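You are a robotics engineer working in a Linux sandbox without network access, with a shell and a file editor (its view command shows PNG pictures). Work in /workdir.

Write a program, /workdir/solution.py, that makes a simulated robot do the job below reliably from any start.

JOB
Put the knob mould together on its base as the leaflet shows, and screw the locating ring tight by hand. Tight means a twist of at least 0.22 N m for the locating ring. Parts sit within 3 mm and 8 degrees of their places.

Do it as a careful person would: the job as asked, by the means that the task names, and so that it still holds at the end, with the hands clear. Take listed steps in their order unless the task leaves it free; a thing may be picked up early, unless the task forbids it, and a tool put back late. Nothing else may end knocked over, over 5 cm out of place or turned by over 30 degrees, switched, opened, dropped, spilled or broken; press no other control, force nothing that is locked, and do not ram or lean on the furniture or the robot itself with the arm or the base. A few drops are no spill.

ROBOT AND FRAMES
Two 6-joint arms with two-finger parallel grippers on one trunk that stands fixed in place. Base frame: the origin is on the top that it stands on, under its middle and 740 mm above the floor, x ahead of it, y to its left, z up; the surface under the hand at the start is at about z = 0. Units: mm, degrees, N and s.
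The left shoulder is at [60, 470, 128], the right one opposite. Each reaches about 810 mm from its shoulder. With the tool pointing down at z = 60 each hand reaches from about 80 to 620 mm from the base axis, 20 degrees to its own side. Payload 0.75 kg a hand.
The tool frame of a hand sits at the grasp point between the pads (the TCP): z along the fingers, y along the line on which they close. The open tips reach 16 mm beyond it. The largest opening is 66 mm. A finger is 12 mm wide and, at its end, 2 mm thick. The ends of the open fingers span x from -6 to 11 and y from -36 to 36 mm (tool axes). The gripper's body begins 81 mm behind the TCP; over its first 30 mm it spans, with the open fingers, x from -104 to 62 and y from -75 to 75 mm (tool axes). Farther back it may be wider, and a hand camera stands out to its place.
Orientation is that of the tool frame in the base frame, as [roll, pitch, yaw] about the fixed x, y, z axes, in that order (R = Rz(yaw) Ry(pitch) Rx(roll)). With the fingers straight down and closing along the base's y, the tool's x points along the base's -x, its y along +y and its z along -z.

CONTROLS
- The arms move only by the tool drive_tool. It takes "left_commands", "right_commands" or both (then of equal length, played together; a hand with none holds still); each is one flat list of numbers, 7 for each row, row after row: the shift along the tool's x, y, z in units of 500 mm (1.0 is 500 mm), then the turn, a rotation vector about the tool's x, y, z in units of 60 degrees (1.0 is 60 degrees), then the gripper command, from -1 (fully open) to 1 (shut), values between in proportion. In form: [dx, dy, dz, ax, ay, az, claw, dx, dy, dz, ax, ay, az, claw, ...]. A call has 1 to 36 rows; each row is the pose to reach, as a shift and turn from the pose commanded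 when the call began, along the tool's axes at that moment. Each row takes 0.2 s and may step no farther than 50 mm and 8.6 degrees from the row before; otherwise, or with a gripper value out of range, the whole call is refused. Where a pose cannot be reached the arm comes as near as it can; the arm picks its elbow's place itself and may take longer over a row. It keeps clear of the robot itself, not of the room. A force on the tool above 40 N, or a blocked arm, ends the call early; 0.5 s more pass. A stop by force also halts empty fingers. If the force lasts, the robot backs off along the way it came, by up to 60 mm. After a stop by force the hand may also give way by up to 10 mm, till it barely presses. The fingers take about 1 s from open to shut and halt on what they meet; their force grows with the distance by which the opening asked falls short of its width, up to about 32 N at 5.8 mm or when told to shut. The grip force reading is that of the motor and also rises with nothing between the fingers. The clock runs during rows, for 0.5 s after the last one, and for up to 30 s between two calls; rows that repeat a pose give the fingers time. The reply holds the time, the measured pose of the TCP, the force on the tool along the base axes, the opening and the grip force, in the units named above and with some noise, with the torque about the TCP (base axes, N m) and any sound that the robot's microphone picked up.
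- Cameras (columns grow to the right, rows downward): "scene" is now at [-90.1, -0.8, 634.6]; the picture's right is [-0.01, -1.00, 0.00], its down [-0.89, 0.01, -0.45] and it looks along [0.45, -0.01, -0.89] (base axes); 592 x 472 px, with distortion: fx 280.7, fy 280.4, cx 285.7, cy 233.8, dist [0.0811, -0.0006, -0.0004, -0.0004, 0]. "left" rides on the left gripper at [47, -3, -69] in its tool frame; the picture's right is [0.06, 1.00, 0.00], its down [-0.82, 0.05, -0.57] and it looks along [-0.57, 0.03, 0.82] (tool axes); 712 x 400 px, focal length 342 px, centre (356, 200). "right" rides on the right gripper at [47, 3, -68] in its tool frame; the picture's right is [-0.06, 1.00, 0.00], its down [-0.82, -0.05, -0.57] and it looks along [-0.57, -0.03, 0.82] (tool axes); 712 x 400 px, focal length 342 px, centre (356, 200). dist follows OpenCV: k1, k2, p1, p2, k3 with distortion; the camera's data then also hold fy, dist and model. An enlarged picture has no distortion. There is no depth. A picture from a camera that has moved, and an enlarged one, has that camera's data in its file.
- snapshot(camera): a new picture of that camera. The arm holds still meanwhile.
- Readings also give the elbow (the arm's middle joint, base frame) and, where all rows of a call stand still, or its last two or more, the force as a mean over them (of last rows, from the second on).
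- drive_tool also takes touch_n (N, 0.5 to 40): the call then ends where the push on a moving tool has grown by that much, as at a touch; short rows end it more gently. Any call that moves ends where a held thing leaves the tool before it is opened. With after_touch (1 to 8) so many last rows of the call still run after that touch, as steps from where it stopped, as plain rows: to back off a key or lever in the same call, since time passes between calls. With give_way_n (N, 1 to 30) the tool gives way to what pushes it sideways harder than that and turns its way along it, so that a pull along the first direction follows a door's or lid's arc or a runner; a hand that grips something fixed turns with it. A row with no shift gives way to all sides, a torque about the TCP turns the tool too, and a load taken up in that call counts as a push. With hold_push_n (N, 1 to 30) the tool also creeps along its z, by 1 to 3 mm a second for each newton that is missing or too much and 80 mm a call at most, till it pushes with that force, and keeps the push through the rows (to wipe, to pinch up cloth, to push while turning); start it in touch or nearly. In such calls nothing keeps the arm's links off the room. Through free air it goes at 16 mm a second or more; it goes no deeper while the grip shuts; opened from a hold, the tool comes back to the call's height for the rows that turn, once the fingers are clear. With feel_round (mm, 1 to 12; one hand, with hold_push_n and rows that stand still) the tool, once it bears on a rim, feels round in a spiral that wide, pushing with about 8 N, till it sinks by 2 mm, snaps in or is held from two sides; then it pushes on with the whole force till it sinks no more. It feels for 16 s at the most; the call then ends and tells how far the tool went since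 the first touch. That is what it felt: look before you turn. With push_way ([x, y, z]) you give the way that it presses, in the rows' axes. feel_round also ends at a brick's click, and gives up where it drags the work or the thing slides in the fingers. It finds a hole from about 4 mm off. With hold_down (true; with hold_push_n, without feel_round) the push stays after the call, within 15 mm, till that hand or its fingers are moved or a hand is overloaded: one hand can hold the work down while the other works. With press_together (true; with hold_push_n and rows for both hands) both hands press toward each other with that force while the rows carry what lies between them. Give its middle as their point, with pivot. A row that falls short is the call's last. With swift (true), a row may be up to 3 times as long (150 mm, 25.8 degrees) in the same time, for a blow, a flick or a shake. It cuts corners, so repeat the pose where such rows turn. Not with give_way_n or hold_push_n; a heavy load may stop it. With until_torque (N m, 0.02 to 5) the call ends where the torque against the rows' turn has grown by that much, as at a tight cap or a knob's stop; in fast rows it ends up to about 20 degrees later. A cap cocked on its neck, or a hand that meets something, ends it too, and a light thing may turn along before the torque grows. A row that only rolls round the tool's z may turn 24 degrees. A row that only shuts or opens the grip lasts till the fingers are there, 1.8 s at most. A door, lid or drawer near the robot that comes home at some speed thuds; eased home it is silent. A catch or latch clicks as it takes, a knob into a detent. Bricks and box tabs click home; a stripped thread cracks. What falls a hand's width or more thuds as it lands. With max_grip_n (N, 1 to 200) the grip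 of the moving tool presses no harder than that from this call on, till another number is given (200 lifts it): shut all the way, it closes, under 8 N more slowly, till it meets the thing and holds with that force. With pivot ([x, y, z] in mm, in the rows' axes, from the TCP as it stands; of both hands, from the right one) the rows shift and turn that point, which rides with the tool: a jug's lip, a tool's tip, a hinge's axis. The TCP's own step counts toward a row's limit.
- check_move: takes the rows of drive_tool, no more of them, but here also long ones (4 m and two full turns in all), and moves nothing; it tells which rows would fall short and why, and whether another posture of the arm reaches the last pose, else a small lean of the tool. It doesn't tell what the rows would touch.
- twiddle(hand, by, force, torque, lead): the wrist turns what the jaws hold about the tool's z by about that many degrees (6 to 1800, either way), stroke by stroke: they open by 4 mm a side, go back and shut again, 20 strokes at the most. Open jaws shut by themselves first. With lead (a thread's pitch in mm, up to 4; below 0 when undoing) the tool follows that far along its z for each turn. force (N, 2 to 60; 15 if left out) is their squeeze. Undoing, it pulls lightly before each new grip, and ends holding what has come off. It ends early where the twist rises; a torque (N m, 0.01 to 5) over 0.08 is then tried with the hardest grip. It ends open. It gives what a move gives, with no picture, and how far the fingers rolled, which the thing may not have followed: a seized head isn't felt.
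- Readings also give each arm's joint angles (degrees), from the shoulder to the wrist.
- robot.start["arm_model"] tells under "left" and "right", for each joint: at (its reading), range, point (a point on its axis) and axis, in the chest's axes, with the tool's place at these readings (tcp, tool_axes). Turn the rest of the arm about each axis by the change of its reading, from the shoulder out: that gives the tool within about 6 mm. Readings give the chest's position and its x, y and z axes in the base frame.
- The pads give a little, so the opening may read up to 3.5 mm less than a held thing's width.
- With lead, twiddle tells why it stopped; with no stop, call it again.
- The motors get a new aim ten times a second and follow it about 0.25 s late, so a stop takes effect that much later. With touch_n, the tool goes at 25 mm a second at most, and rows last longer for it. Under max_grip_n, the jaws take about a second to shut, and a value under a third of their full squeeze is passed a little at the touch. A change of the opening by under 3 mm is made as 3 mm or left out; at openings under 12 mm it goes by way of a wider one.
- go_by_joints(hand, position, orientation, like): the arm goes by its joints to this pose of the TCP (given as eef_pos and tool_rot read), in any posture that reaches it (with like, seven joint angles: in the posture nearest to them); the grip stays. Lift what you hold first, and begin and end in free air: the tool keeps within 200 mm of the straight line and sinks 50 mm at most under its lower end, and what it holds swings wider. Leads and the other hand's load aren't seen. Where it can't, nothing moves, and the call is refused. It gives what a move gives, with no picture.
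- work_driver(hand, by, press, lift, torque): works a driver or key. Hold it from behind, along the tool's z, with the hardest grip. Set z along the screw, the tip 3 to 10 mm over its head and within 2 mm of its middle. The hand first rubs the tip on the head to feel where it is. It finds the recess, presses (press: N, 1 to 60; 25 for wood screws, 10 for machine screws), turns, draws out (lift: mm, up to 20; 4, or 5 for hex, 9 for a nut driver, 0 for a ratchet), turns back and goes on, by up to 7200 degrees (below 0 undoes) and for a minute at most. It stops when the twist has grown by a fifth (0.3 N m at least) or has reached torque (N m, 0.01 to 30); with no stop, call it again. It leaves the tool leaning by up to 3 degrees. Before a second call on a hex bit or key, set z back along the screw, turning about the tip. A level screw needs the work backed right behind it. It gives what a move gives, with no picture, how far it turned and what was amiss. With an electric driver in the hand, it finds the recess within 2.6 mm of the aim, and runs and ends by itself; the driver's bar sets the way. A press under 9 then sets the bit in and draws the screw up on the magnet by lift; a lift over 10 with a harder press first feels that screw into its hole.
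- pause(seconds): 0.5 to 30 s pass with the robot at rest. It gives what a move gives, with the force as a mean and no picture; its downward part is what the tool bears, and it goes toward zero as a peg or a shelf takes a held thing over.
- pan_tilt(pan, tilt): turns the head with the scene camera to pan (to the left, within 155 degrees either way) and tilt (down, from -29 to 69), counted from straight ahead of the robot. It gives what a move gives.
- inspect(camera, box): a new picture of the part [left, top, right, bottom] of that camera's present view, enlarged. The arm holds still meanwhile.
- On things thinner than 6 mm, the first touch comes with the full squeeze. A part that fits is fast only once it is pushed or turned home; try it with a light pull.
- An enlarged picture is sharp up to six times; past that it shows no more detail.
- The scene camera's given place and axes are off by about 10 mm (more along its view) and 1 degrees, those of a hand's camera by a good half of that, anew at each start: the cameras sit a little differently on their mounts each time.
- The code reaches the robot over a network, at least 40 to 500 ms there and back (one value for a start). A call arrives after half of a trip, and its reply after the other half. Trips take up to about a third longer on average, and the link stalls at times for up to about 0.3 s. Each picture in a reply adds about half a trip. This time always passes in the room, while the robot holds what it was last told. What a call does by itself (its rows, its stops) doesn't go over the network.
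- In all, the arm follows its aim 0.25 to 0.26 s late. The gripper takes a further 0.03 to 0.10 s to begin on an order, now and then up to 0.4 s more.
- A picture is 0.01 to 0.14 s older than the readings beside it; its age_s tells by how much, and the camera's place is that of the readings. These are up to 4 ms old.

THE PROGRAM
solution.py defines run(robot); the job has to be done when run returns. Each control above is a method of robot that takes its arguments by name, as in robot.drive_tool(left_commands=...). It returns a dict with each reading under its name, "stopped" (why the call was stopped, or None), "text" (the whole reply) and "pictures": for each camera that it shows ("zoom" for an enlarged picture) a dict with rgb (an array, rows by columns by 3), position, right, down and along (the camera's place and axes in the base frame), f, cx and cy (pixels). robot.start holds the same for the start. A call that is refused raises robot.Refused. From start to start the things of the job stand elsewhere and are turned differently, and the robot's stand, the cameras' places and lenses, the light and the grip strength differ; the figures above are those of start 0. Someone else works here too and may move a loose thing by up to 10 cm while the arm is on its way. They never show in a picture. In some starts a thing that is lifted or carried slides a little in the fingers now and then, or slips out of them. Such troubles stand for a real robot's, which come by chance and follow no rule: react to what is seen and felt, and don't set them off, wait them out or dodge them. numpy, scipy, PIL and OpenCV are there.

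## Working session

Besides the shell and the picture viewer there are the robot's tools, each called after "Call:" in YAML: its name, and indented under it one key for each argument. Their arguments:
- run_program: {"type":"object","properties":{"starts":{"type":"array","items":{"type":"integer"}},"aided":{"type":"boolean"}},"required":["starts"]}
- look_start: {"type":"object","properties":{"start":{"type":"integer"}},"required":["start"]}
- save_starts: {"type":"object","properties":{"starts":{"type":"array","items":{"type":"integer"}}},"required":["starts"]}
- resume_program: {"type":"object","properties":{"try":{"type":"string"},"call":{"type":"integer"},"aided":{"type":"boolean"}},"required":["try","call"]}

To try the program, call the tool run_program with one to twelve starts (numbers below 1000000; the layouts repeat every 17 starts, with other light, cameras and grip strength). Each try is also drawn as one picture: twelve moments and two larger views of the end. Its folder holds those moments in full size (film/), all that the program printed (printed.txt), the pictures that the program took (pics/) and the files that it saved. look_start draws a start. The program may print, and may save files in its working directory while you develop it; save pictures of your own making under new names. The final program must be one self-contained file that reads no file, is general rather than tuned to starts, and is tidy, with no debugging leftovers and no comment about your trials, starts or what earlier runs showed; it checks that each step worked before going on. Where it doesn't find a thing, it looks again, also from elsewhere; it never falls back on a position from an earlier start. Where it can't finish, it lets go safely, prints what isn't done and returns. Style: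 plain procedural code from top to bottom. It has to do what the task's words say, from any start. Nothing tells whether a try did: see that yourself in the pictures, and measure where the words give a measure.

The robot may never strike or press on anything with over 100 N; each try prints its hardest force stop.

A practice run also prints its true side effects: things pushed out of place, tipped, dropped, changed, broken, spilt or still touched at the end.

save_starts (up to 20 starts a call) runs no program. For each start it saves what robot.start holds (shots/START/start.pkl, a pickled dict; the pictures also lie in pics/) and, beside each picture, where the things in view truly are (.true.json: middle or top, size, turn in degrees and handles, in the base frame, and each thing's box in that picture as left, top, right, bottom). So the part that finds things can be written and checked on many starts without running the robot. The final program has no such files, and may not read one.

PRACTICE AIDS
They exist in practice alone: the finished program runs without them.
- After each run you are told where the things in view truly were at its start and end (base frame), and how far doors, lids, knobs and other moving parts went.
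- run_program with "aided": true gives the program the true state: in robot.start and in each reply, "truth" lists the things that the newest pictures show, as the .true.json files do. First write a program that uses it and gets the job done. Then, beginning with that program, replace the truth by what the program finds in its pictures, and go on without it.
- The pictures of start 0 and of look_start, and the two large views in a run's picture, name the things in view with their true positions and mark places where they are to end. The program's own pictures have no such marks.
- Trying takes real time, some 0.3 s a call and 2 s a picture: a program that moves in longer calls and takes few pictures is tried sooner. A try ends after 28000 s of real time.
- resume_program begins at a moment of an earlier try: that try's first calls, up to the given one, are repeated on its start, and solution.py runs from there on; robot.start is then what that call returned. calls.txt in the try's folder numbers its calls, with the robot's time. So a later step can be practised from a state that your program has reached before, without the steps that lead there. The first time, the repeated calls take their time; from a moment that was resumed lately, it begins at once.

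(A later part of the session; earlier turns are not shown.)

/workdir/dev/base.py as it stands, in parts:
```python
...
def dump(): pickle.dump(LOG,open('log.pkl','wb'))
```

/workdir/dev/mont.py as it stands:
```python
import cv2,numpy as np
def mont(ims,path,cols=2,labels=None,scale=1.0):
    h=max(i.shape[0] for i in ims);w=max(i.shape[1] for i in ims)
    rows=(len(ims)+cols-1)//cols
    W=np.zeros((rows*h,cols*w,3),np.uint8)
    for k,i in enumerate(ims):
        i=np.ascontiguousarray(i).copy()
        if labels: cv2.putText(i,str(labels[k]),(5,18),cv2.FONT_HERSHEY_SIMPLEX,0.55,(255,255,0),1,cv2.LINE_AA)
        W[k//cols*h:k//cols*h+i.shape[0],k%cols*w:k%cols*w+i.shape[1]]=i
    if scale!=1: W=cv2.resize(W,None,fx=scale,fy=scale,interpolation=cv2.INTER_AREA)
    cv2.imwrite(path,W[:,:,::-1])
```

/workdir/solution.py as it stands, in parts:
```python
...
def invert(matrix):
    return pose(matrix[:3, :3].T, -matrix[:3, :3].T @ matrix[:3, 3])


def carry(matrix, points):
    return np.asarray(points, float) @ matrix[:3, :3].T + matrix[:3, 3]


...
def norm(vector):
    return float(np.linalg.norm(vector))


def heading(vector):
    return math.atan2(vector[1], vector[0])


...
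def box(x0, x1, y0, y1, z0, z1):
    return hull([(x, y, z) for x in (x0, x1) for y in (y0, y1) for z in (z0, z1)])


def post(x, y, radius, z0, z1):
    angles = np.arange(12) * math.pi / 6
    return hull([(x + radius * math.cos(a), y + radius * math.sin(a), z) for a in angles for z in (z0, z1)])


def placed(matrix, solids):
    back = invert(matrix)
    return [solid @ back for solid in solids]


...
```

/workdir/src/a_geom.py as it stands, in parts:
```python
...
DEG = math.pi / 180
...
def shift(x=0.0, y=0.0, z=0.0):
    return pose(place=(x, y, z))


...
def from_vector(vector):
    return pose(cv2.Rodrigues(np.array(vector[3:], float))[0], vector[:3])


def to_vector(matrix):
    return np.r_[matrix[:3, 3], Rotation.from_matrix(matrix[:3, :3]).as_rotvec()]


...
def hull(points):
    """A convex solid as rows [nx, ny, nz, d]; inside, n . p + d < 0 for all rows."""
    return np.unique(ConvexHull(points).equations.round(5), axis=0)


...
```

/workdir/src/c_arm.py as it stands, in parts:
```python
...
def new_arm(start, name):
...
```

View /tmp/a.png

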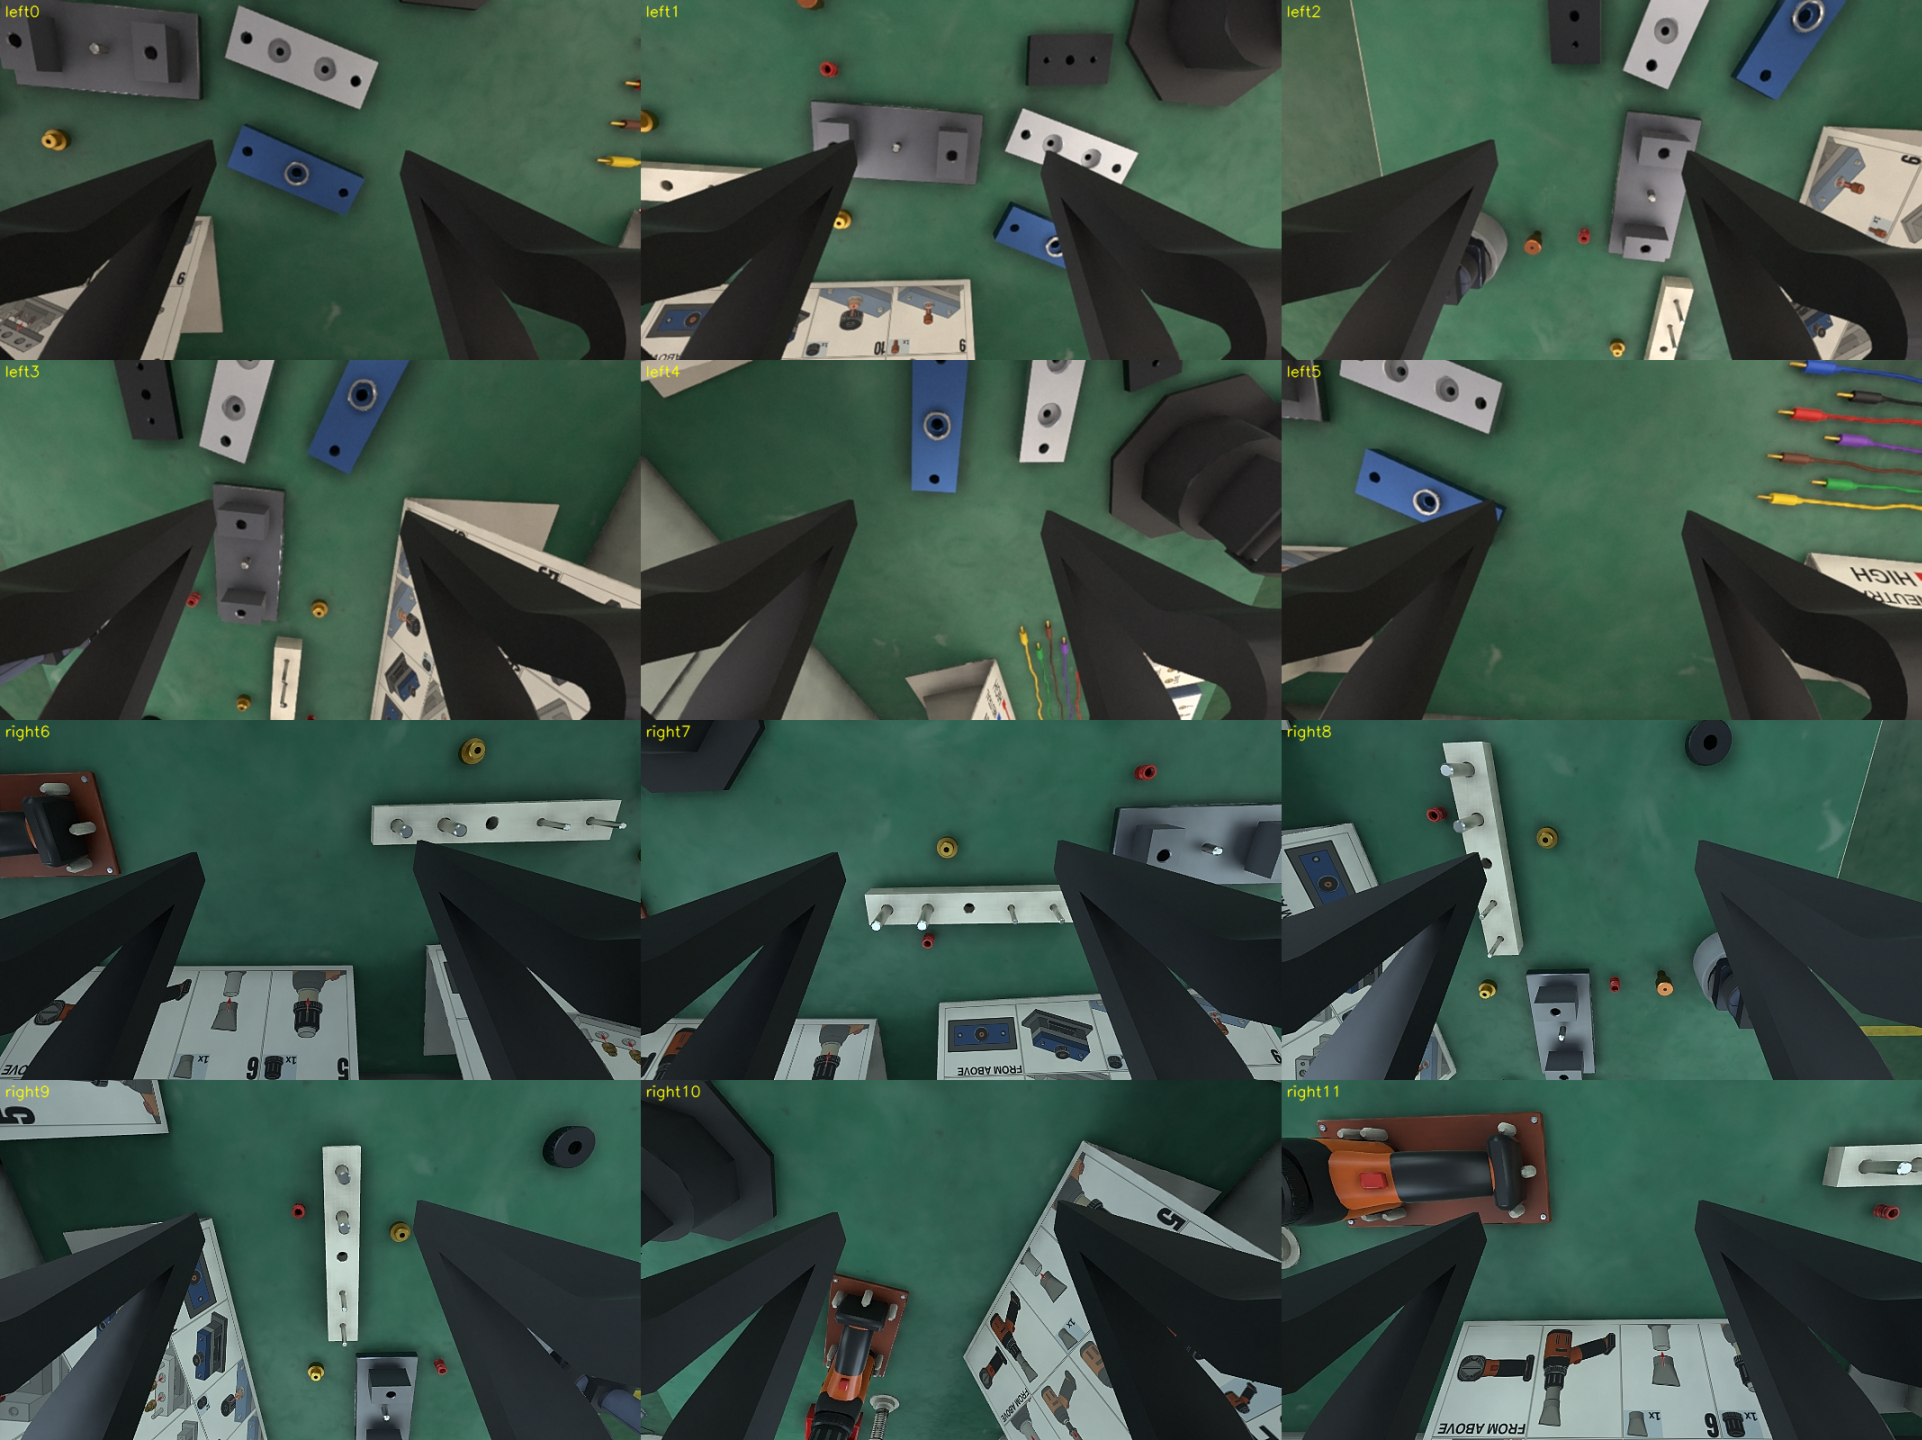

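```bash
cd /workdir/dev && python -c "
import pickle,glob
from mont import mont
L=pickle.load(open('../runs/003_start0/log.pkl','rb'))
print([(i,d['tag'],list(d['pictures'])) for i,d in enumerate(L) if d['pictures']])
"
```

```text
[(0, 'start', ['scene', 'right', 'left']), (1, 'b0', ['left', 'zoom']), (2, 'scene', ['zoom']), (3, 'b1', ['left', 'zoom']), (4, 'b2', ['left', 'zoom']), (5, 'b3', ['left', 'zoom']), (6, 'scene', ['zoom']), (7, 'b4', ['left', 'zoom']), (8, 'b5', ['left', 'zoom']), (9, 'b6', ['left', 'zoom']), (10, 'b7', ['left', 'zoom']), (11, 'b8', ['left', 'zoom']), (12, 'b9', ['left', 'zoom']), (13, 'ej0', ['left', 'zoom']), (14, 'ej1', ['left', 'zoom']), (15, 'ej2', ['left', 'zoom']), (16, 'core0', ['left', 'zoom']), (17, 'core1', ['left', 'zoom']), (18, 'core2', ['left', 'zoom']), (19, 'cav0', ['left', 'zoom']), (20, 'cav1', ['left', 'zoom']), (21, 'cav2', ['left', 'zoom']), (22, 'ins0', ['left', 'zoom']), (23, 'ins1', ['left', 'zoom']), (24, 'ins2', ['left', 'zoom']), (25, 'B0', ['right', 'zoom']), (26, 'B1', ['right', 'zoom']), (27, 'B2', ['right', 'zoom']), (28, 'B3', ['right', 'zoom']), (29, 'B4', ['right', 'zoom']), (30, 'B5', ['right', 'zoom']), (31, 'ring0', ['right', 'zoom']), (32, 'ring1', ['right', 'zoom']), (33, 'spr0', ['right', 'zoom']), (34, 'spr1', ['right', 'zoom']), (35, 'bush0', ['right', 'zoom']), (36, 'bush1', ['right', 'zoom']), (37, 'rack0', ['right', 'zoom']), (38, 'rack1', ['right', 'zoom']), (39, 'rack2', ['right', 'zoom'])]
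```

```bash
cd /workdir/dev && python -c "
import pickle,glob
from mont import mont
L=pickle.load(open('../runs/003_start0/log.pkl','rb'))
ids=[13,14,16,19,22,23,31,32,33,35,36,37]
mont([L[i]['pictures']['zoom']['rgb'] for i in ids],'/tmp/a.png',3,[L[i]['tag'] for i in ids],0.9)
"
```

```text
(no output)
```

View /tmp/a.png

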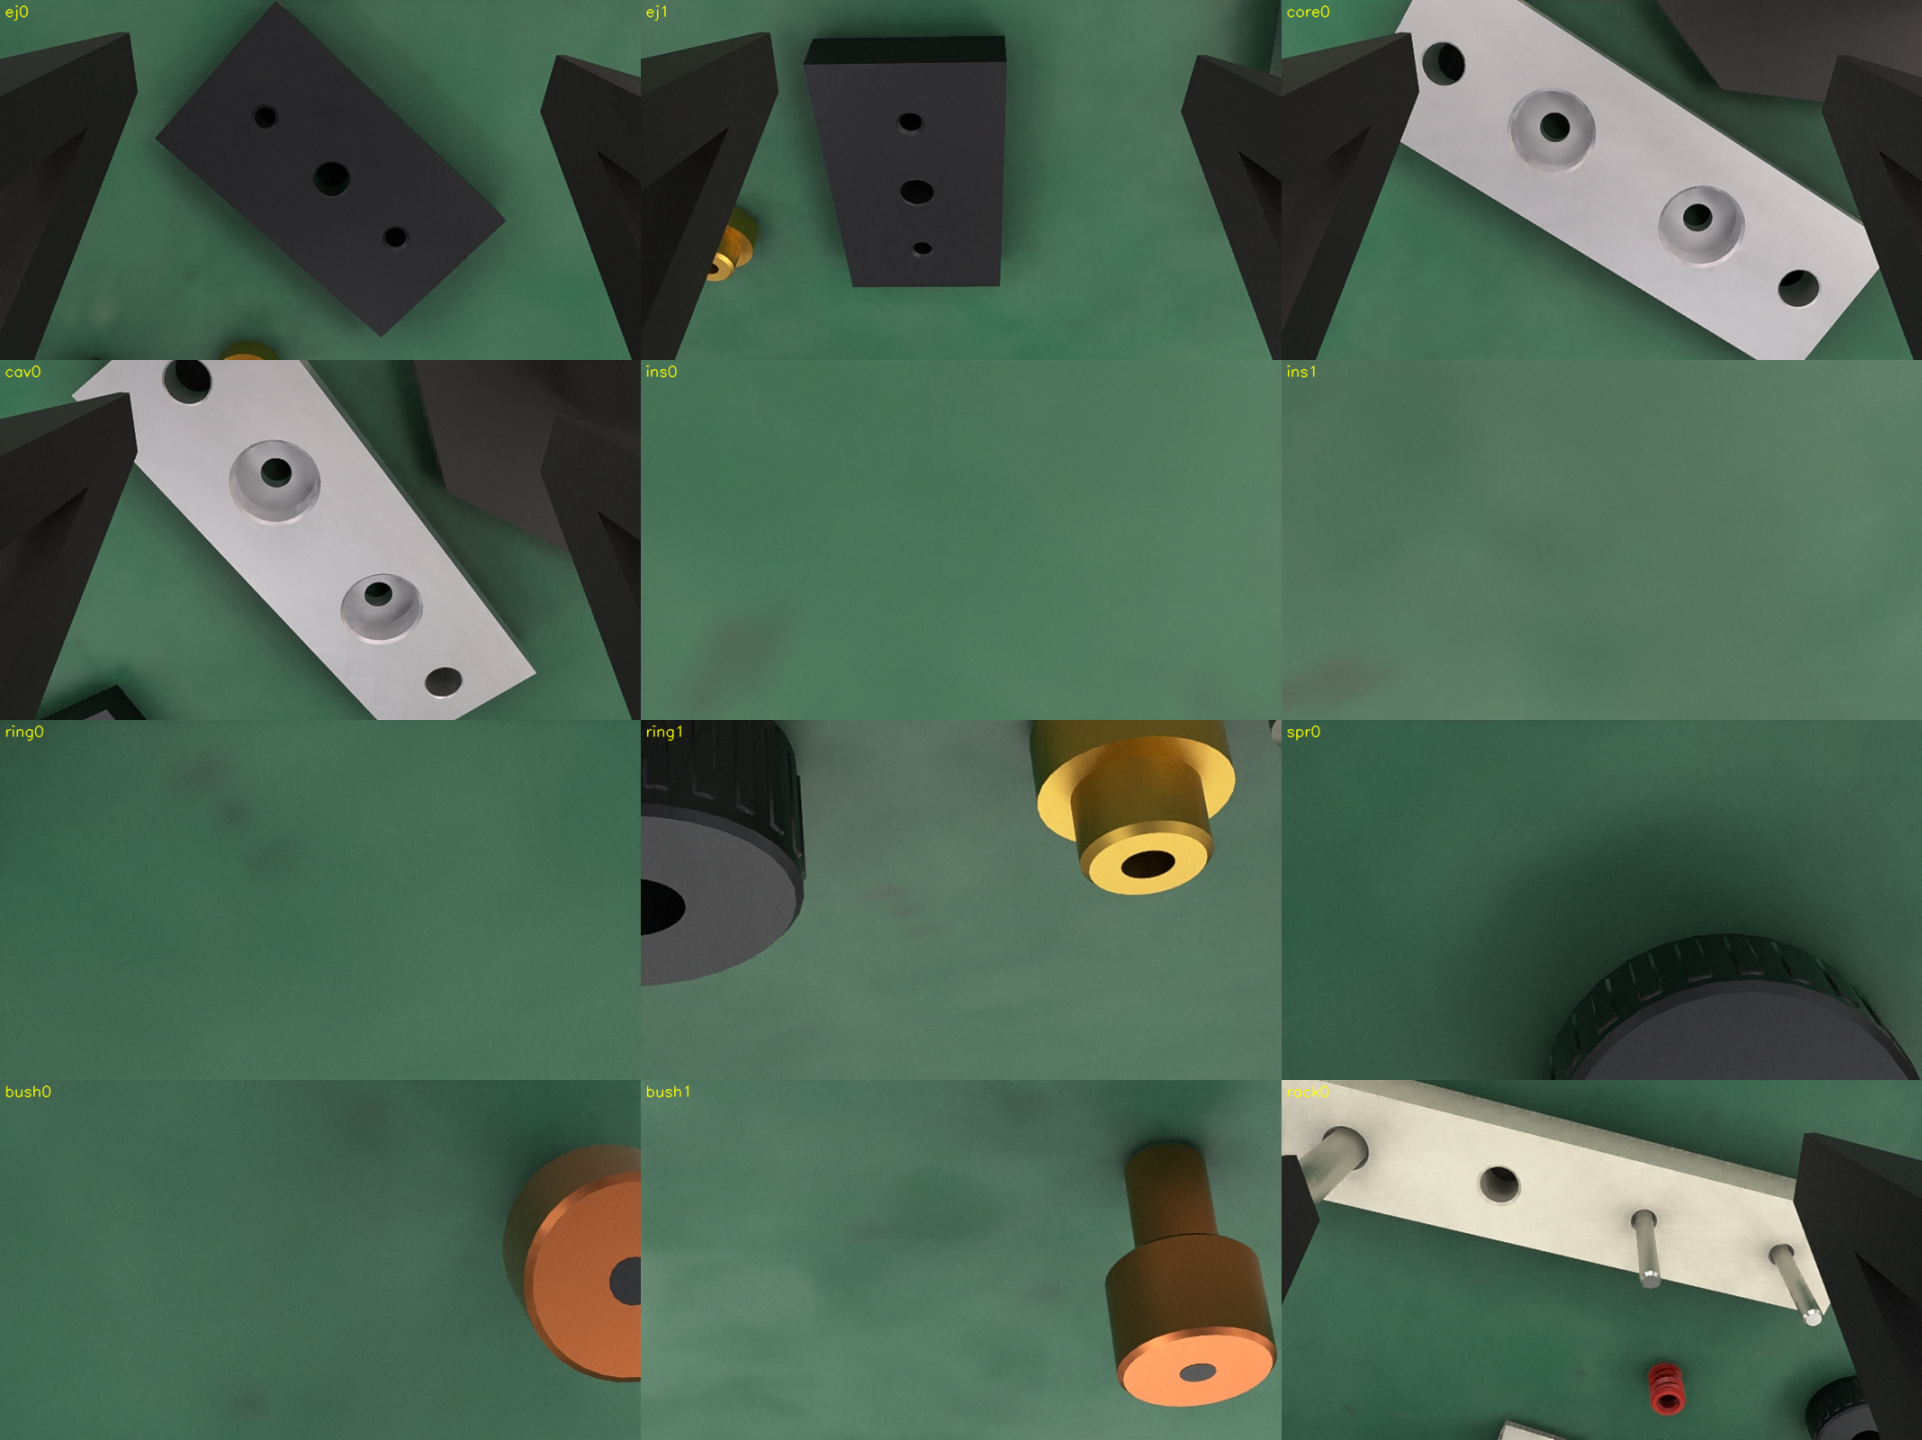

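```bash
cd /workdir && cat > src/b_fit.py <<'E'


# ---------------------------------------------------------------- edge models and their fit to pictures

def segment(start, end):
    start, end = np.array(start, float), np.array(end, float)
    count = max(2, int(norm(end - start)))
    step = (end - start) / count
    return np.c_[start + np.outer(np.arange(1, count), step), np.tile(step, (count - 1, 1))]


def circle(x, y, z, radius):
    count = int(2 * math.pi * radius) + 12
    angles = np.arange(count) * 2 * math.pi / count
    cos, sin, step = np.cos(angles), np.sin(angles), 2 * math.pi * radius / count
    return np.c_[x + radius * cos, y + radius * sin, z + 0 * cos, -step * sin, step * cos, 0 * cos]


def shape(boxes=(), rods=(), rims=(), lines=(), cores=()):
    """Boxes (x0, x1, y0, y1, z0, z1) and upright rods (x, y, radius, z0, z1) show edges and hide what is
    behind them; rims (x, y, z, radius) and lines only show, cores only hide."""
    edges = [circle(*rim) for rim in rims] + [segment(*line) for line in lines]
    for x0, x1, y0, y1, z0, z1 in boxes:
        edges += [segment((x0, y, z), (x1, y, z)) for y in (y0, y1) for z in (z0, z1)]
        edges += [segment((x, y0, z), (x, y1, z)) for x in (x0, x1) for z in (z0, z1)]
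        edges += [segment((x, y, z0), (x, y, z1)) for x in (x0, x1) for y in (y0, y1)]
    return {'edges': np.vstack(edges), 'rods': rods,
            'solids': [box(*sides) for sides in boxes] + [post(*rod) for rod in rods] + list(cores)}


def outline(model, eye):
    """Points on the edges of a model, each with the step to the next one."""
    edges = [model['edges']]
    for x, y, radius, z0, z1 in model['rods']:
        away = eye[:2] - (x, y)
        spread = math.acos(min(1.0, radius / max(norm(away), 1e-6)))
        for angle in (heading(away) + spread, heading(away) - spread):
            foot = (x + radius * math.cos(angle), y + radius * math.sin(angle))
            edges.append(segment((*foot, z0), (*foot, z1)))
    return np.vstack(edges)


def hidden(solids, eye, points):
    """Which points have a solid between them and the eye."""
    rays, behind = points - eye, np.zeros(len(points), bool)
    for solid in solids:
        height = solid[:, :3] @ eye + solid[:, 3] + 0.2
        slope = rays @ solid[:, :3].T
        cross = -height / np.where(abs(slope) < 1e-9, 1e-9, slope)
        enter = np.where(slope < 0, cross, 0).max(1, initial=0)
        leave = np.where(slope >= 0, cross, 1).min(1, initial=1)
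        behind |= enter < leave
    return behind


def project(view, points):
    """Pixels of points that are given in the camera's frame."""
    return points[..., :2] / np.maximum(points[..., 2:], 1.0) * view['f'] + view['centre']


def rays(view, pixels):
    pixels = np.asarray(pixels, float)
    flat = (pixels - view['centre']) / view['f']
    return np.concatenate([flat, np.ones(pixels.shape[:-1] + (1,))], -1)


def on_level(view, pixels, height):
    """Where the rays through these pixels meet a level plane."""
    way, eye = rays(view, pixels) @ view['camera'][:3, :3].T, view['camera'][:3, 3]
    return eye + way * (height - eye[2]) / np.minimum(way[..., 2:], -0.02)


def inside(view, pixels, margin=4):
    return ((pixels > margin) & (pixels < np.array(view['rgb'].shape[1::-1]) - 1 - margin)).all(-1)


def visible(view, camera, model, place, blockers):
    """The edge points of a model that a view shows, and the edges' normals in the picture."""
    relative = invert(camera) @ place
    edges = outline(model, invert(relative)[:3, 3])
    near = carry(relative, edges[:, :3])
    pixels = project(view, near)
    step = project(view, near + edges[:, 3:] @ relative[:3, :3].T) - pixels
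    length = np.linalg.norm(step, axis=1)
    keep = inside(view, pixels) & (near[:, 2] > 20) & (length * near[:, 2] > 0.15 * view['f'])
    keep &= np.diff(np.cumsum(np.minimum(length, 4) * keep) // 4, prepend=-1) > 0
    keep[keep] = ~hidden(view['fingers'], np.zeros(3), near[keep])
    keep[keep] = ~hidden(blockers, camera[:3, 3], carry(place, edges[keep, :3]))
    return edges[keep, :3], step[keep, ::-1] * (1, -1) / length[keep, None]


def toned(view):
    if 'toned' not in view:
        view['toned'] = cv2.GaussianBlur(np.sqrt(view['rgb'].astype(np.float32) + 4) * 8, (0, 0), 0.8)
    return view['toned']


def edge_field(view, blur):
    """The way across the edges near each pixel, as a vector with twice its angle."""
    gx, gy = cv2.Sobel(toned(view), -1, 1, 0) / 8, cv2.Sobel(toned(view), -1, 0, 1) / 8
    field = np.dstack([(gx * gx - gy * gy).sum(2), 2 * (gx * gy).sum(2)])
    field /= (gx * gx + gy * gy).sum(2)[..., None] + 6
    return cv2.GaussianBlur(field, (0, 0), blur)


def nearest_edges(view, pixels, normals, reach):
    """How far along each normal the likeliest edge lies, and whether there is one."""
    steps = np.arange(-reach - 1.5, reach + 1.6, 0.5)
    profile = 0
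    for side in (-1.5, 0, 1.5):
        line = (pixels + side * normals[:, ::-1] * (1, -1))[:, None] + steps[:, None] * normals[:, None]
        profile = profile + cv2.remap(toned(view), line.astype(np.float32), None, cv2.INTER_CUBIC,
                                      borderMode=cv2.BORDER_REPLICATE) / 3
    slope, steps = np.linalg.norm(profile[:, 2:] - profile[:, :-2], axis=2), steps[2:-2]
    before, here, after = slope[:, :-2], slope[:, 1:-1], slope[:, 2:]
    merit = ((here >= before) & (here > after) & (here > 1.8)) * np.minimum(here, 12) ** 0.7 \
        * np.exp(-(steps / reach) ** 2)
    best = np.arange(len(pixels)), merit.argmax(1)
    bend = np.minimum(before[best] - 2 * here[best] + after[best], -1e-6)
    return steps[best[1]] + 0.25 * (before[best] - after[best]) / bend, merit[best] > 0


def sightings(views, models, layout, x, blockers):
    """For each view and model: the pixels and normals of its visible edges, and how they move with x."""
    cameras, places = layout(x)
    nudged = [layout(x + 1e-3 * unit) for unit in np.eye(len(x))]
    solids = list(blockers) + [solid for model, place in zip(models, places) for solid in placed(place, model['solids'])]
    found = []
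    for i, view in enumerate(views):
        for j, model in enumerate(models):
            points, normals = visible(view, cameras[i], model, places[j], solids)
            if len(points) > 2:
                pixels = project(view, carry(invert(cameras[i]) @ places[j], points))
                moved = [project(view, carry(invert(c[i]) @ p[j], points)) for c, p in nudged]
                depth = float(np.median(carry(invert(cameras[i]) @ places[j], points)[:, 2]))
                found.append({'view': i, 'model': j, 'pixels': pixels, 'normals': normals,
                              'slopes': (np.array(moved) - pixels) / 1e-3, 'noise': 0.3 + 0.06 * view['f'] / depth})
    return found


def search(views, models, layout, x, free, blockers=(), tries=3000):
    """Vary the free entries of x widely, then ever less, for the most edges under the models' outlines."""
    random, x, free = np.random.default_rng(0), np.array(x, float), list(free)
    seen = [s for s in sightings(views, models, layout, x, blockers) if abs(s['slopes'][free]).max() > 0.05]
    if not seen:
        return x
    trials = np.vstack([np.zeros(len(free)), random.normal(size=(tries, len(free)))]).astype(np.float32)
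    spread = max(np.median(np.linalg.norm(np.linalg.norm(s['slopes'][free], axis=0), axis=1)) for s in seen)
    for blur in (min(5.0, 1.5 + spread / 8), min(3.0, 1.2 + spread / 16), 1.3, 1.0):
        fields = {i: edge_field(views[i], blur) for i in {s['view'] for s in seen}}
        merit = -0.004 / blur * ((x[free] + trials) ** 2).sum(1)
        for s in seen:
            some = slice(None, None, 1 + len(s['pixels']) // 200)
            nx, ny = s['normals'][some].T
            pixels = s['pixels'][some] + np.tensordot(trials, s['slopes'][free][:, some], 1)
            field = cv2.remap(fields[s['view']], pixels.astype(np.float32), None, cv2.INTER_LINEAR)
            share = math.sqrt(len(s['pixels'])) / sum(math.sqrt(len(t['pixels'])) for t in seen)
            merit += share * (field[..., 0] * (nx * nx - ny * ny) + field[..., 1] * 2 * nx * ny).mean(1)
        best = trials[np.argsort(-merit)[:25]]
        jitter = random.normal(size=(tries // 50, 25, len(free))) * random.uniform(0.1, 1, (tries // 50, 25, 1))
        sway = np.maximum(np.max([abs(s['slopes'][free]).mean(1).max(1) for s in seen], 0), 2 * blur)
        trials = np.vstack([best, (best + jitter * 1.5 * blur / sway).reshape(-1, len(free))]).astype(np.float32)
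    x[free] += best[0]
    return x


def refine(views, models, layout, x, blockers=(), reaches=(4, 2.5, 1.5)):
    """Pull the models onto the nearest edges. layout(x) gives the poses of the cameras and of the models;
    x is expected to be about 0 +- 1. Returns x, its covariance and, per view and model, the edge points
    that were borne out and those that were looked for."""
    x = np.array(x, float)
    weight, borne, sought = np.eye(len(x)), *np.zeros((2, len(views), len(models)))
    for reach in reaches:
        seen = sightings(views, models, layout, x, blockers)
        for s in seen:
            s['gaps'], s['met'] = nearest_edges(views[s['view']], s['pixels'], s['normals'], reach + s['noise'])
            s['rows'] = (s['slopes'] * s['normals']).sum(2).T
        step = np.zeros(len(x))
        for _ in range(6):
            weight, pull = np.eye(len(x)), -x
            for s in seen:
                miss = (s['gaps'] - s['rows'] @ step) / max(s['noise'] * 1.5, reach * 0.4)
                trust = s['met'] / (1 + miss ** 2) ** 2 / s['noise'] ** 2 / max(1.0, len(miss) / 60)
                weight, pull = weight + (s['rows'].T * trust) @ s['rows'], pull + (s['rows'].T * trust) @ s['gaps']
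                borne[s['view'], s['model']] = (s['met'] & (abs(miss) < 1.3)).sum()
                sought[s['view'], s['model']] = len(miss)
            step = np.linalg.solve(weight, pull)
        x += step
    return {'x': x, 'covariance': np.linalg.inv(weight), 'borne': borne, 'sought': sought,
            'support': borne.sum(0) / np.maximum(sought.sum(0), 12)}
E
cat > dev/build.py <<'E'
import glob,sys,os
root=os.path.dirname(os.path.dirname(os.path.abspath(__file__)))
def text(final=False,skip=()):
    out=''
    for f in sorted(glob.glob(root+'/src/*.py')):
        if os.path.basename(f) in skip: continue
        for l in open(f):
            if final and l.rstrip().endswith('#dev'): continue
            out+=l
    return out
if __name__=='__main__':
    final='final' in sys.argv
    t=text(final)
    if not final: t+='\n'+open(root+'/dev/hooks.py').read()
    for a in sys.argv[1:]:
        if a.endswith('.py'): t+='\n'+open(a).read()
    compile(t,'solution.py','exec');open(root+'/solution.py','w').write(t);print(t.count('\n'),'lines')
E
cat > dev/lib.py <<'E'
import os,sys,glob,pickle,time
os.environ['OPENBLAS_NUM_THREADS']='1'
_root=os.path.dirname(os.path.dirname(os.path.abspath(__file__)))
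for _f in sorted(glob.glob(_root+'/src/*.py')): exec(compile(open(_f).read(),_f,'exec'))
exec(open(_root+'/dev/hooks.py').read())
from mont import mont
np.set_printoptions(precision=2,suppress=True,linewidth=170)
def scanlog(s): return pickle.load(open(glob.glob(f'{_root}/runs/01[01]_start{s}/log.pkl')[0],'rb'))
E
cat > dev/hooks.py <<'E'
def overlay(view,camera,models,places,blockers=(),k=1,im=None):
    if im is None: im=cv2.resize(view['rgb'],None,fx=k,fy=k,interpolation=cv2.INTER_CUBIC)
    solids=list(blockers)+[s for m,p in zip(models,places) for s in placed(p,m['solids'])]
    for n,(m,p) in enumerate(zip(models,places)):
        pts,_=visible(view,camera,m,p,solids)
        for u,v in project(view,carry(invert(camera)@p,pts)):
            cv2.circle(im,(int(((u+.5)*k-.5)*16),int(((v+.5)*k-.5)*16)),10,[(255,0,255),(0,255,255),(255,255,0)][n%3],-1,cv2.LINE_AA,4)
    return im
E
cd dev && python -c "
from lib import *
ims=[]
for s in range(0,16,2):
    L=scanlog(s)
    for side in ('left','right'):
        P=np.array([d['pic']['rgb'] for d in L[1:] if d['side']==side])
        if s<8: ims.append(np.sort(P,0)[-2])
mont(ims,'/tmp/a.png',4,None,0.6)
F=pickle.load(open('fing0.pkl','rb'));print(type(F),list(F)[:20] if isinstance(F,dict) else len(F))
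"
```

```text
<class 'list'> 13
```

View /tmp/a.png

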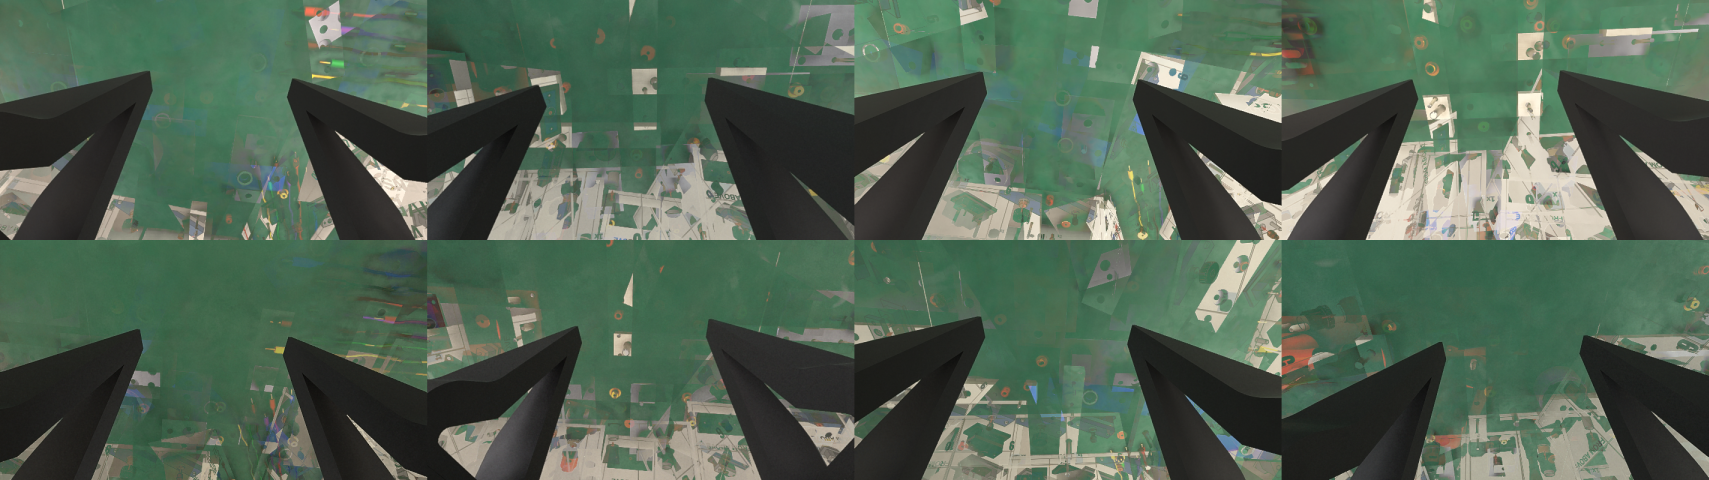

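```bash
cd /workdir && cat > src/d_models.py <<'E'


# ---------------------------------------------------------------- the hand and the parts (mm)

def finger_solids(width, margin=0.0):
    """The two fingers in the tool's frame, grown by a margin."""
    solids = []
    for side in (1, -1):
        corners = [(-0.4, 0, 16), (9.4, 0, 16), (-0.4, 2.2, 16), (9.4, 2.2, 16), (-17.3, 4.7, -30), (19, 4.7, -30),
                   (-14, 18, -20), (16.6, 18, -20), (-30, 9, -62), (25, 9, -62), (-30, 40, -62), (25, 40, -62)]
        solids.append(hull([(x, side * (width / 2 + y), z) for x, y, z in corners]) - (0, 0, 0, margin))
    return solids


def finger_model(width):
    lines = []
    for side in (1, -1):
        y = side * width / 2
        lines += [((-0.39, y, 16), (9.39, y, 16)), ((-0.39, y, 16), (-17.24, y + side * 4.7, -30)),
                  ((9.39, y + side * 2.23, 16), (16.6, y + side * 17.91, -20))]
    return shape(lines=lines)


BASE = shape(boxes=[(-27, 27, 48, 80, 14, 48), (-27, 27, -80, -48, 14, 48), (-44.8, 44.8, -99.8, 99.8, 0.3, 13.7)],
             rods=[(0, 0, 5, 14, 32)], rims=[(0, 64, 48, 7.3), (0, -64, 48, 7.3), (0, 0, 34, 3)])
E
cd dev && cat > t7.py <<'E'
from lib import *
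def mkview(pic): return {'rgb':pic['rgb'],'f':pic['f'],'centre':np.array([pic['cx'],pic['cy']])-0.5,'fingers':[]}
def fit_mount(arm,pics,width):
    view=mkview(pics[0]);view['rgb']=np.sort([p['rgb'] for p in pics],0)[-2]
    view['rgb']=np.minimum(view['rgb'],110)
    m=finger_model(width);mount=arm['given_mount']@np.eye(4)
    for k,sg in enumerate((1,0.4,0.2)):
        S=np.array([6,6,7,.04,.04,.04])*sg
        lay=lambda x,mount=mount,S=S:([shift(0,0,10)@from_vector(x*S*[0,0,0,1,1,1])@shift(0,0,-10)@mount@from_vector(x*S*[1,1,1,0,0,0])*1],[np.eye(4)])
        lay=lambda x,mount=mount,S=S:([mount@from_vector(x*S)],[np.eye(4)])
        x=search([view],[m],lay,np.zeros(6),range(6),tries=6000)
        r=refine([view],[m],lay,x,reaches=(12,8,4,2) if k==0 else (4,2,1.5));mount=lay(r['x'])[0][0]
    return mount,r,view
if __name__=='__main__':
  ims=[];M={}
  for s in range(17):
    L=scanlog(s)
    for side in ('left','right'):
        arm=new_arm(L[0],side);D=[d for d in L[1:] if d['side']==side];t=time.time()
        w=D[-1]['reply'][side+'_width']
        mount,r,view=fit_mount(arm,[d['pic'] for d in D],w);M[s,side]=mount
        v=to_vector(invert(arm['given_mount'])@mount)
        print(s,side,w,round(D[0]['pic']['f'],1),len(D[0]['pic']),r['support'],mount[:3,3]-arm['given_mount'][:3,3],v[3:]/DEG,round(time.time()-t,1))
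        ims.append(overlay(view,mount,[finger_model(w)],[np.eye(4)]))
  pickle.dump(M,open('mounts.pkl','wb'))
E
python t7.py
```

```text
0 left 66.0 342.1 9 [1.] [-0.67 -3.47 -5.63] [0.09 0.02 0.18] 0.4
0 right 66.0 342.1 9 [1.] [-3.85  6.46  9.68] [ 0.36 -0.11 -1.  ] 0.4
1 left 66.0 342.1 9 [1.] [ 0.34 -6.8  -2.74] [-0.04 -0.16 -0.47] 0.4
1 right 66.0 342.1 9 [1.] [-0.57 -0.32 -1.16] [-0.61 -0.62 -0.12] 0.4
2 left 65.9 342.1 9 [1.] [-2.35  2.37  2.5 ] [0.16 0.35 0.69] 0.4
2 right 65.9 342.1 9 [1.] [-1.86  4.28 -2.69] [0.41 0.01 0.21] 0.4
3 left 66.0 342.1 9 [1.] [ 0.22 -5.71 -2.89] [ 0.73 -0.71 -0.28] 0.4
3 right 66.0 342.1 9 [1.] [11.09  7.94 -1.52] [ 0.48 -0.19 -0.03] 0.4
4 left 66.0 342.1 9 [1.] [ 5.19 -1.    2.87] [0.06 0.16 0.21] 0.4
4 right 66.0 342.1 9 [1.] [  7.4    0.26 -11.52] [-0.21 -0.26 -0.23] 0.4
5 left 66.1 342.1 9 [1.] [ 14.43   2.42 -10.83] [ 0.21  0.35 -0.22] 0.4
5 right 66.1 342.1 9 [1.] [ 2.3   3.41 -0.57] [-0.24 -0.14 -0.23] 0.4
6 left 66.0 342.1 9 [1.] [0.03 3.65 0.9 ] [-0.01  0.76  0.37] 0.4
6 right 66.0 342.1 9 [1.] [ 8.96 -7.15 -0.97] [ 0.01 -0.32 -0.32] 0.4
7 left 66.0 342.1 9 [1.] [-4.96  6.34 -0.11] [-0.47  0.42 -0.3 ] 0.4
7 right 66.0 342.1 9 [1.] [ 1.34 -3.43  4.34] [ 0.41 -0.62  0.14] 0.4
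8 left 66.0 342.1 9 [1.] [ 7.92 -2.71 -5.83] [ 0.18 -0.48  0.  ] 0.4
8 right 66.0 342.1 9 [1.] [ 2.44 -6.09 -4.7 ] [-0.56 -0.17  0.1 ] 0.4
9 left 66.0 342.1 9 [1.] [ 0.78  0.67 -1.54] [-0.26  0.36  0.94] 0.4
9 right 66.0 342.1 9 [1.] [-1.4   1.46  4.36] [ 0.    0.61 -0.07] 0.4
10 left 66.0 342.1 9 [1.] [-1.67  4.68  4.48] [-0.04 -0.24 -0.3 ] 0.4
10 right 66.0 342.1 9 [1.] [-1.79  1.08  3.23] [-0.26 -0.55 -0.24] 0.4
11 left 66.0 342.1 9 [1.] [ 4.89 -1.23 -8.9 ] [ 0.31  0.24 -0.27] 0.4
11 right 66.0 342.1 9 [1.] [-4.77  0.55  4.97] [-0.28 -0.55  0.38] 0.4
12 left 66.1 342.1 9 [1.] [ 2.81 -0.51 -2.3 ] [ 0.11 -0.28 -0.49] 0.4
12 right 66.1 342.1 9 [1.] [-5.62  2.05 -1.89] [-0.24 -0.94 -0.04] 0.3
13 left 66.0 342.1 9 [1.] [ 5.2  -0.23 -1.57] [-0.08  0.91 -0.32] 0.4
13 right 66.0 342.1 9 [1.] [-2.03 -0.71  5.42] [-0.11 -0.89 -0.04] 0.4
14 left 66.0 342.1 9 [1.] [ 2.04 -6.37  0.69] [0.1  0.7  0.35] 0.4
14 right 66.0 342.1 9 [1.] [-3.25 -6.12 11.11] [0.59 0.01 0.42] 0.4
15 left 66.0 342.1 9 [1.] [ 5.22 -5.61 -4.91] [0.39 0.63 0.52] 0.4
15 right 66.0 342.1 9 [1.] [-7.64 -1.28 -0.57] [ 0.19 -0.17  0.43] 0.4
16 left 65.9 342.1 9 [1.] [ 0.59  1.12 -1.25] [0.13 0.63 0.59] 0.4
16 right 65.9 342.1 9 [1.] [-2.24  2.97 -4.46] [-0.16 -0.41 -0.11] 0.4
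```

```bash
cd /workdir/dev && cat > t8.py <<'E'
from lib import *
from layouts import L as LAY
M=pickle.load(open('mounts.pkl','rb'))
ims=[]
for s in range(17):
    L=scanlog(s)
    for side in ('left','right'):
        D=[d for d in L[1:] if d['side']==side];out=[]
        for d in D:
            lg=np.log(cv2.GaussianBlur(d['pic']['rgb'].astype(np.float32),(0,0),1)+8)
            a=lg[...,1]-lg[...,0];b=lg[...,1]-lg[...,2];m=(a>.2)&(b>.05)
            out.append([np.median(a[m]),np.median(b[m]),np.median(d['pic']['rgb'][...,1][m])])
        print(s,side,np.median(out,0),np.ptp(out,axis=0))
        if s in(1,3,5,9,13,14):
            d=D[1];lg=np.log(cv2.GaussianBlur(d['pic']['rgb'].astype(np.float32),(0,0),1)+8)
            a=lg[...,1]-lg[...,0]-out[1][0];b=lg[...,1]-lg[...,2]-out[1][1]
            im=d['pic']['rgb'].copy();k=np.hypot(a,b)<0.27;im[k]=(0,255,0);ims.append(im)
mont(ims,'/tmp/a.png',4,None,0.65)
E
python t8.py
```

```text
0 left [  0.43   0.24 108.  ] [ 0.07  0.02 20.  ]
0 right [ 0.47  0.23 91.5 ] [ 0.05  0.01 17.  ]
1 left [  0.44   0.22 115.5 ] [ 0.06  0.02 24.  ]
1 right [  0.42   0.25 113.5 ] [ 0.02  0.01 13.  ]
2 left [  0.42   0.27 117.  ] [ 0.06  0.02 30.  ]
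2 right [  0.41   0.27 117.  ] [ 0.03  0.01 25.  ]
3 left [ 0.43  0.23 96.5 ] [ 0.07  0.02 21.  ]
3 right [ 0.47  0.2  99.  ] [0.03 0.01 9.  ]
4 left [ 0.42  0.28 93.5 ] [ 0.05  0.01 18.  ]
4 right [ 0.41  0.25 99.5 ] [0.03 0.02 6.  ]
5 left [ 0.41  0.25 97.5 ] [ 0.05  0.01 24.  ]
5 right [ 0.58  0.16 95.5 ] [ 0.02  0.01 19.  ]
6 left [  0.45   0.25 103.  ] [ 0.09  0.01 13.  ]
6 right [ 0.48  0.24 98.  ] [ 0.04  0.02 13.  ]
7 left [  0.44   0.27 112.5 ] [ 0.07  0.02 12.  ]
7 right [  0.38   0.31 100.  ] [ 0.03  0.01 18.  ]
8 left [  0.42   0.25 113.5 ] [ 0.06  0.01 20.  ]
8 right [  0.41   0.26 112.5 ] [ 0.05  0.02 18.  ]
9 left [ 0.37  0.32 92.5 ] [0.06 0.02 6.  ]
9 right [  0.37   0.29 109.  ] [ 0.03  0.01 13.  ]
10 left [ 0.38  0.28 96.5 ] [ 0.04  0.01 28.  ]
10 right [ 0.41  0.2  96.5 ] [ 0.02  0.01 20.  ]
11 left [  0.39   0.28 122.  ] [ 0.07  0.02 19.  ]
11 right [  0.44   0.26 105.5 ] [ 0.03  0.01 20.  ]
12 left [  0.43   0.27 103.  ] [ 0.06  0.01 26.  ]
12 right [  0.48   0.2  151.  ] [ 0.02  0.01 24.  ]
13 left [ 0.42  0.24 96.  ] [ 0.05  0.02 15.  ]
13 right [ 0.43  0.24 99.5 ] [ 0.03  0.01 24.  ]
14 left [  0.4    0.32 105.5 ] [ 0.08  0.02 17.  ]
14 right [  0.38   0.34 108.5 ] [ 0.03  0.01 17.  ]
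15 left [  0.42   0.26 105.  ] [ 0.08  0.02 15.  ]
15 right [ 0.44  0.23 98.  ] [ 0.04  0.01 22.  ]
16 left [ 0.45  0.27 89.  ] [ 0.06  0.01 16.  ]
16 right [ 0.4  0.3 99.5] [ 0.02  0.01 28.  ]
```

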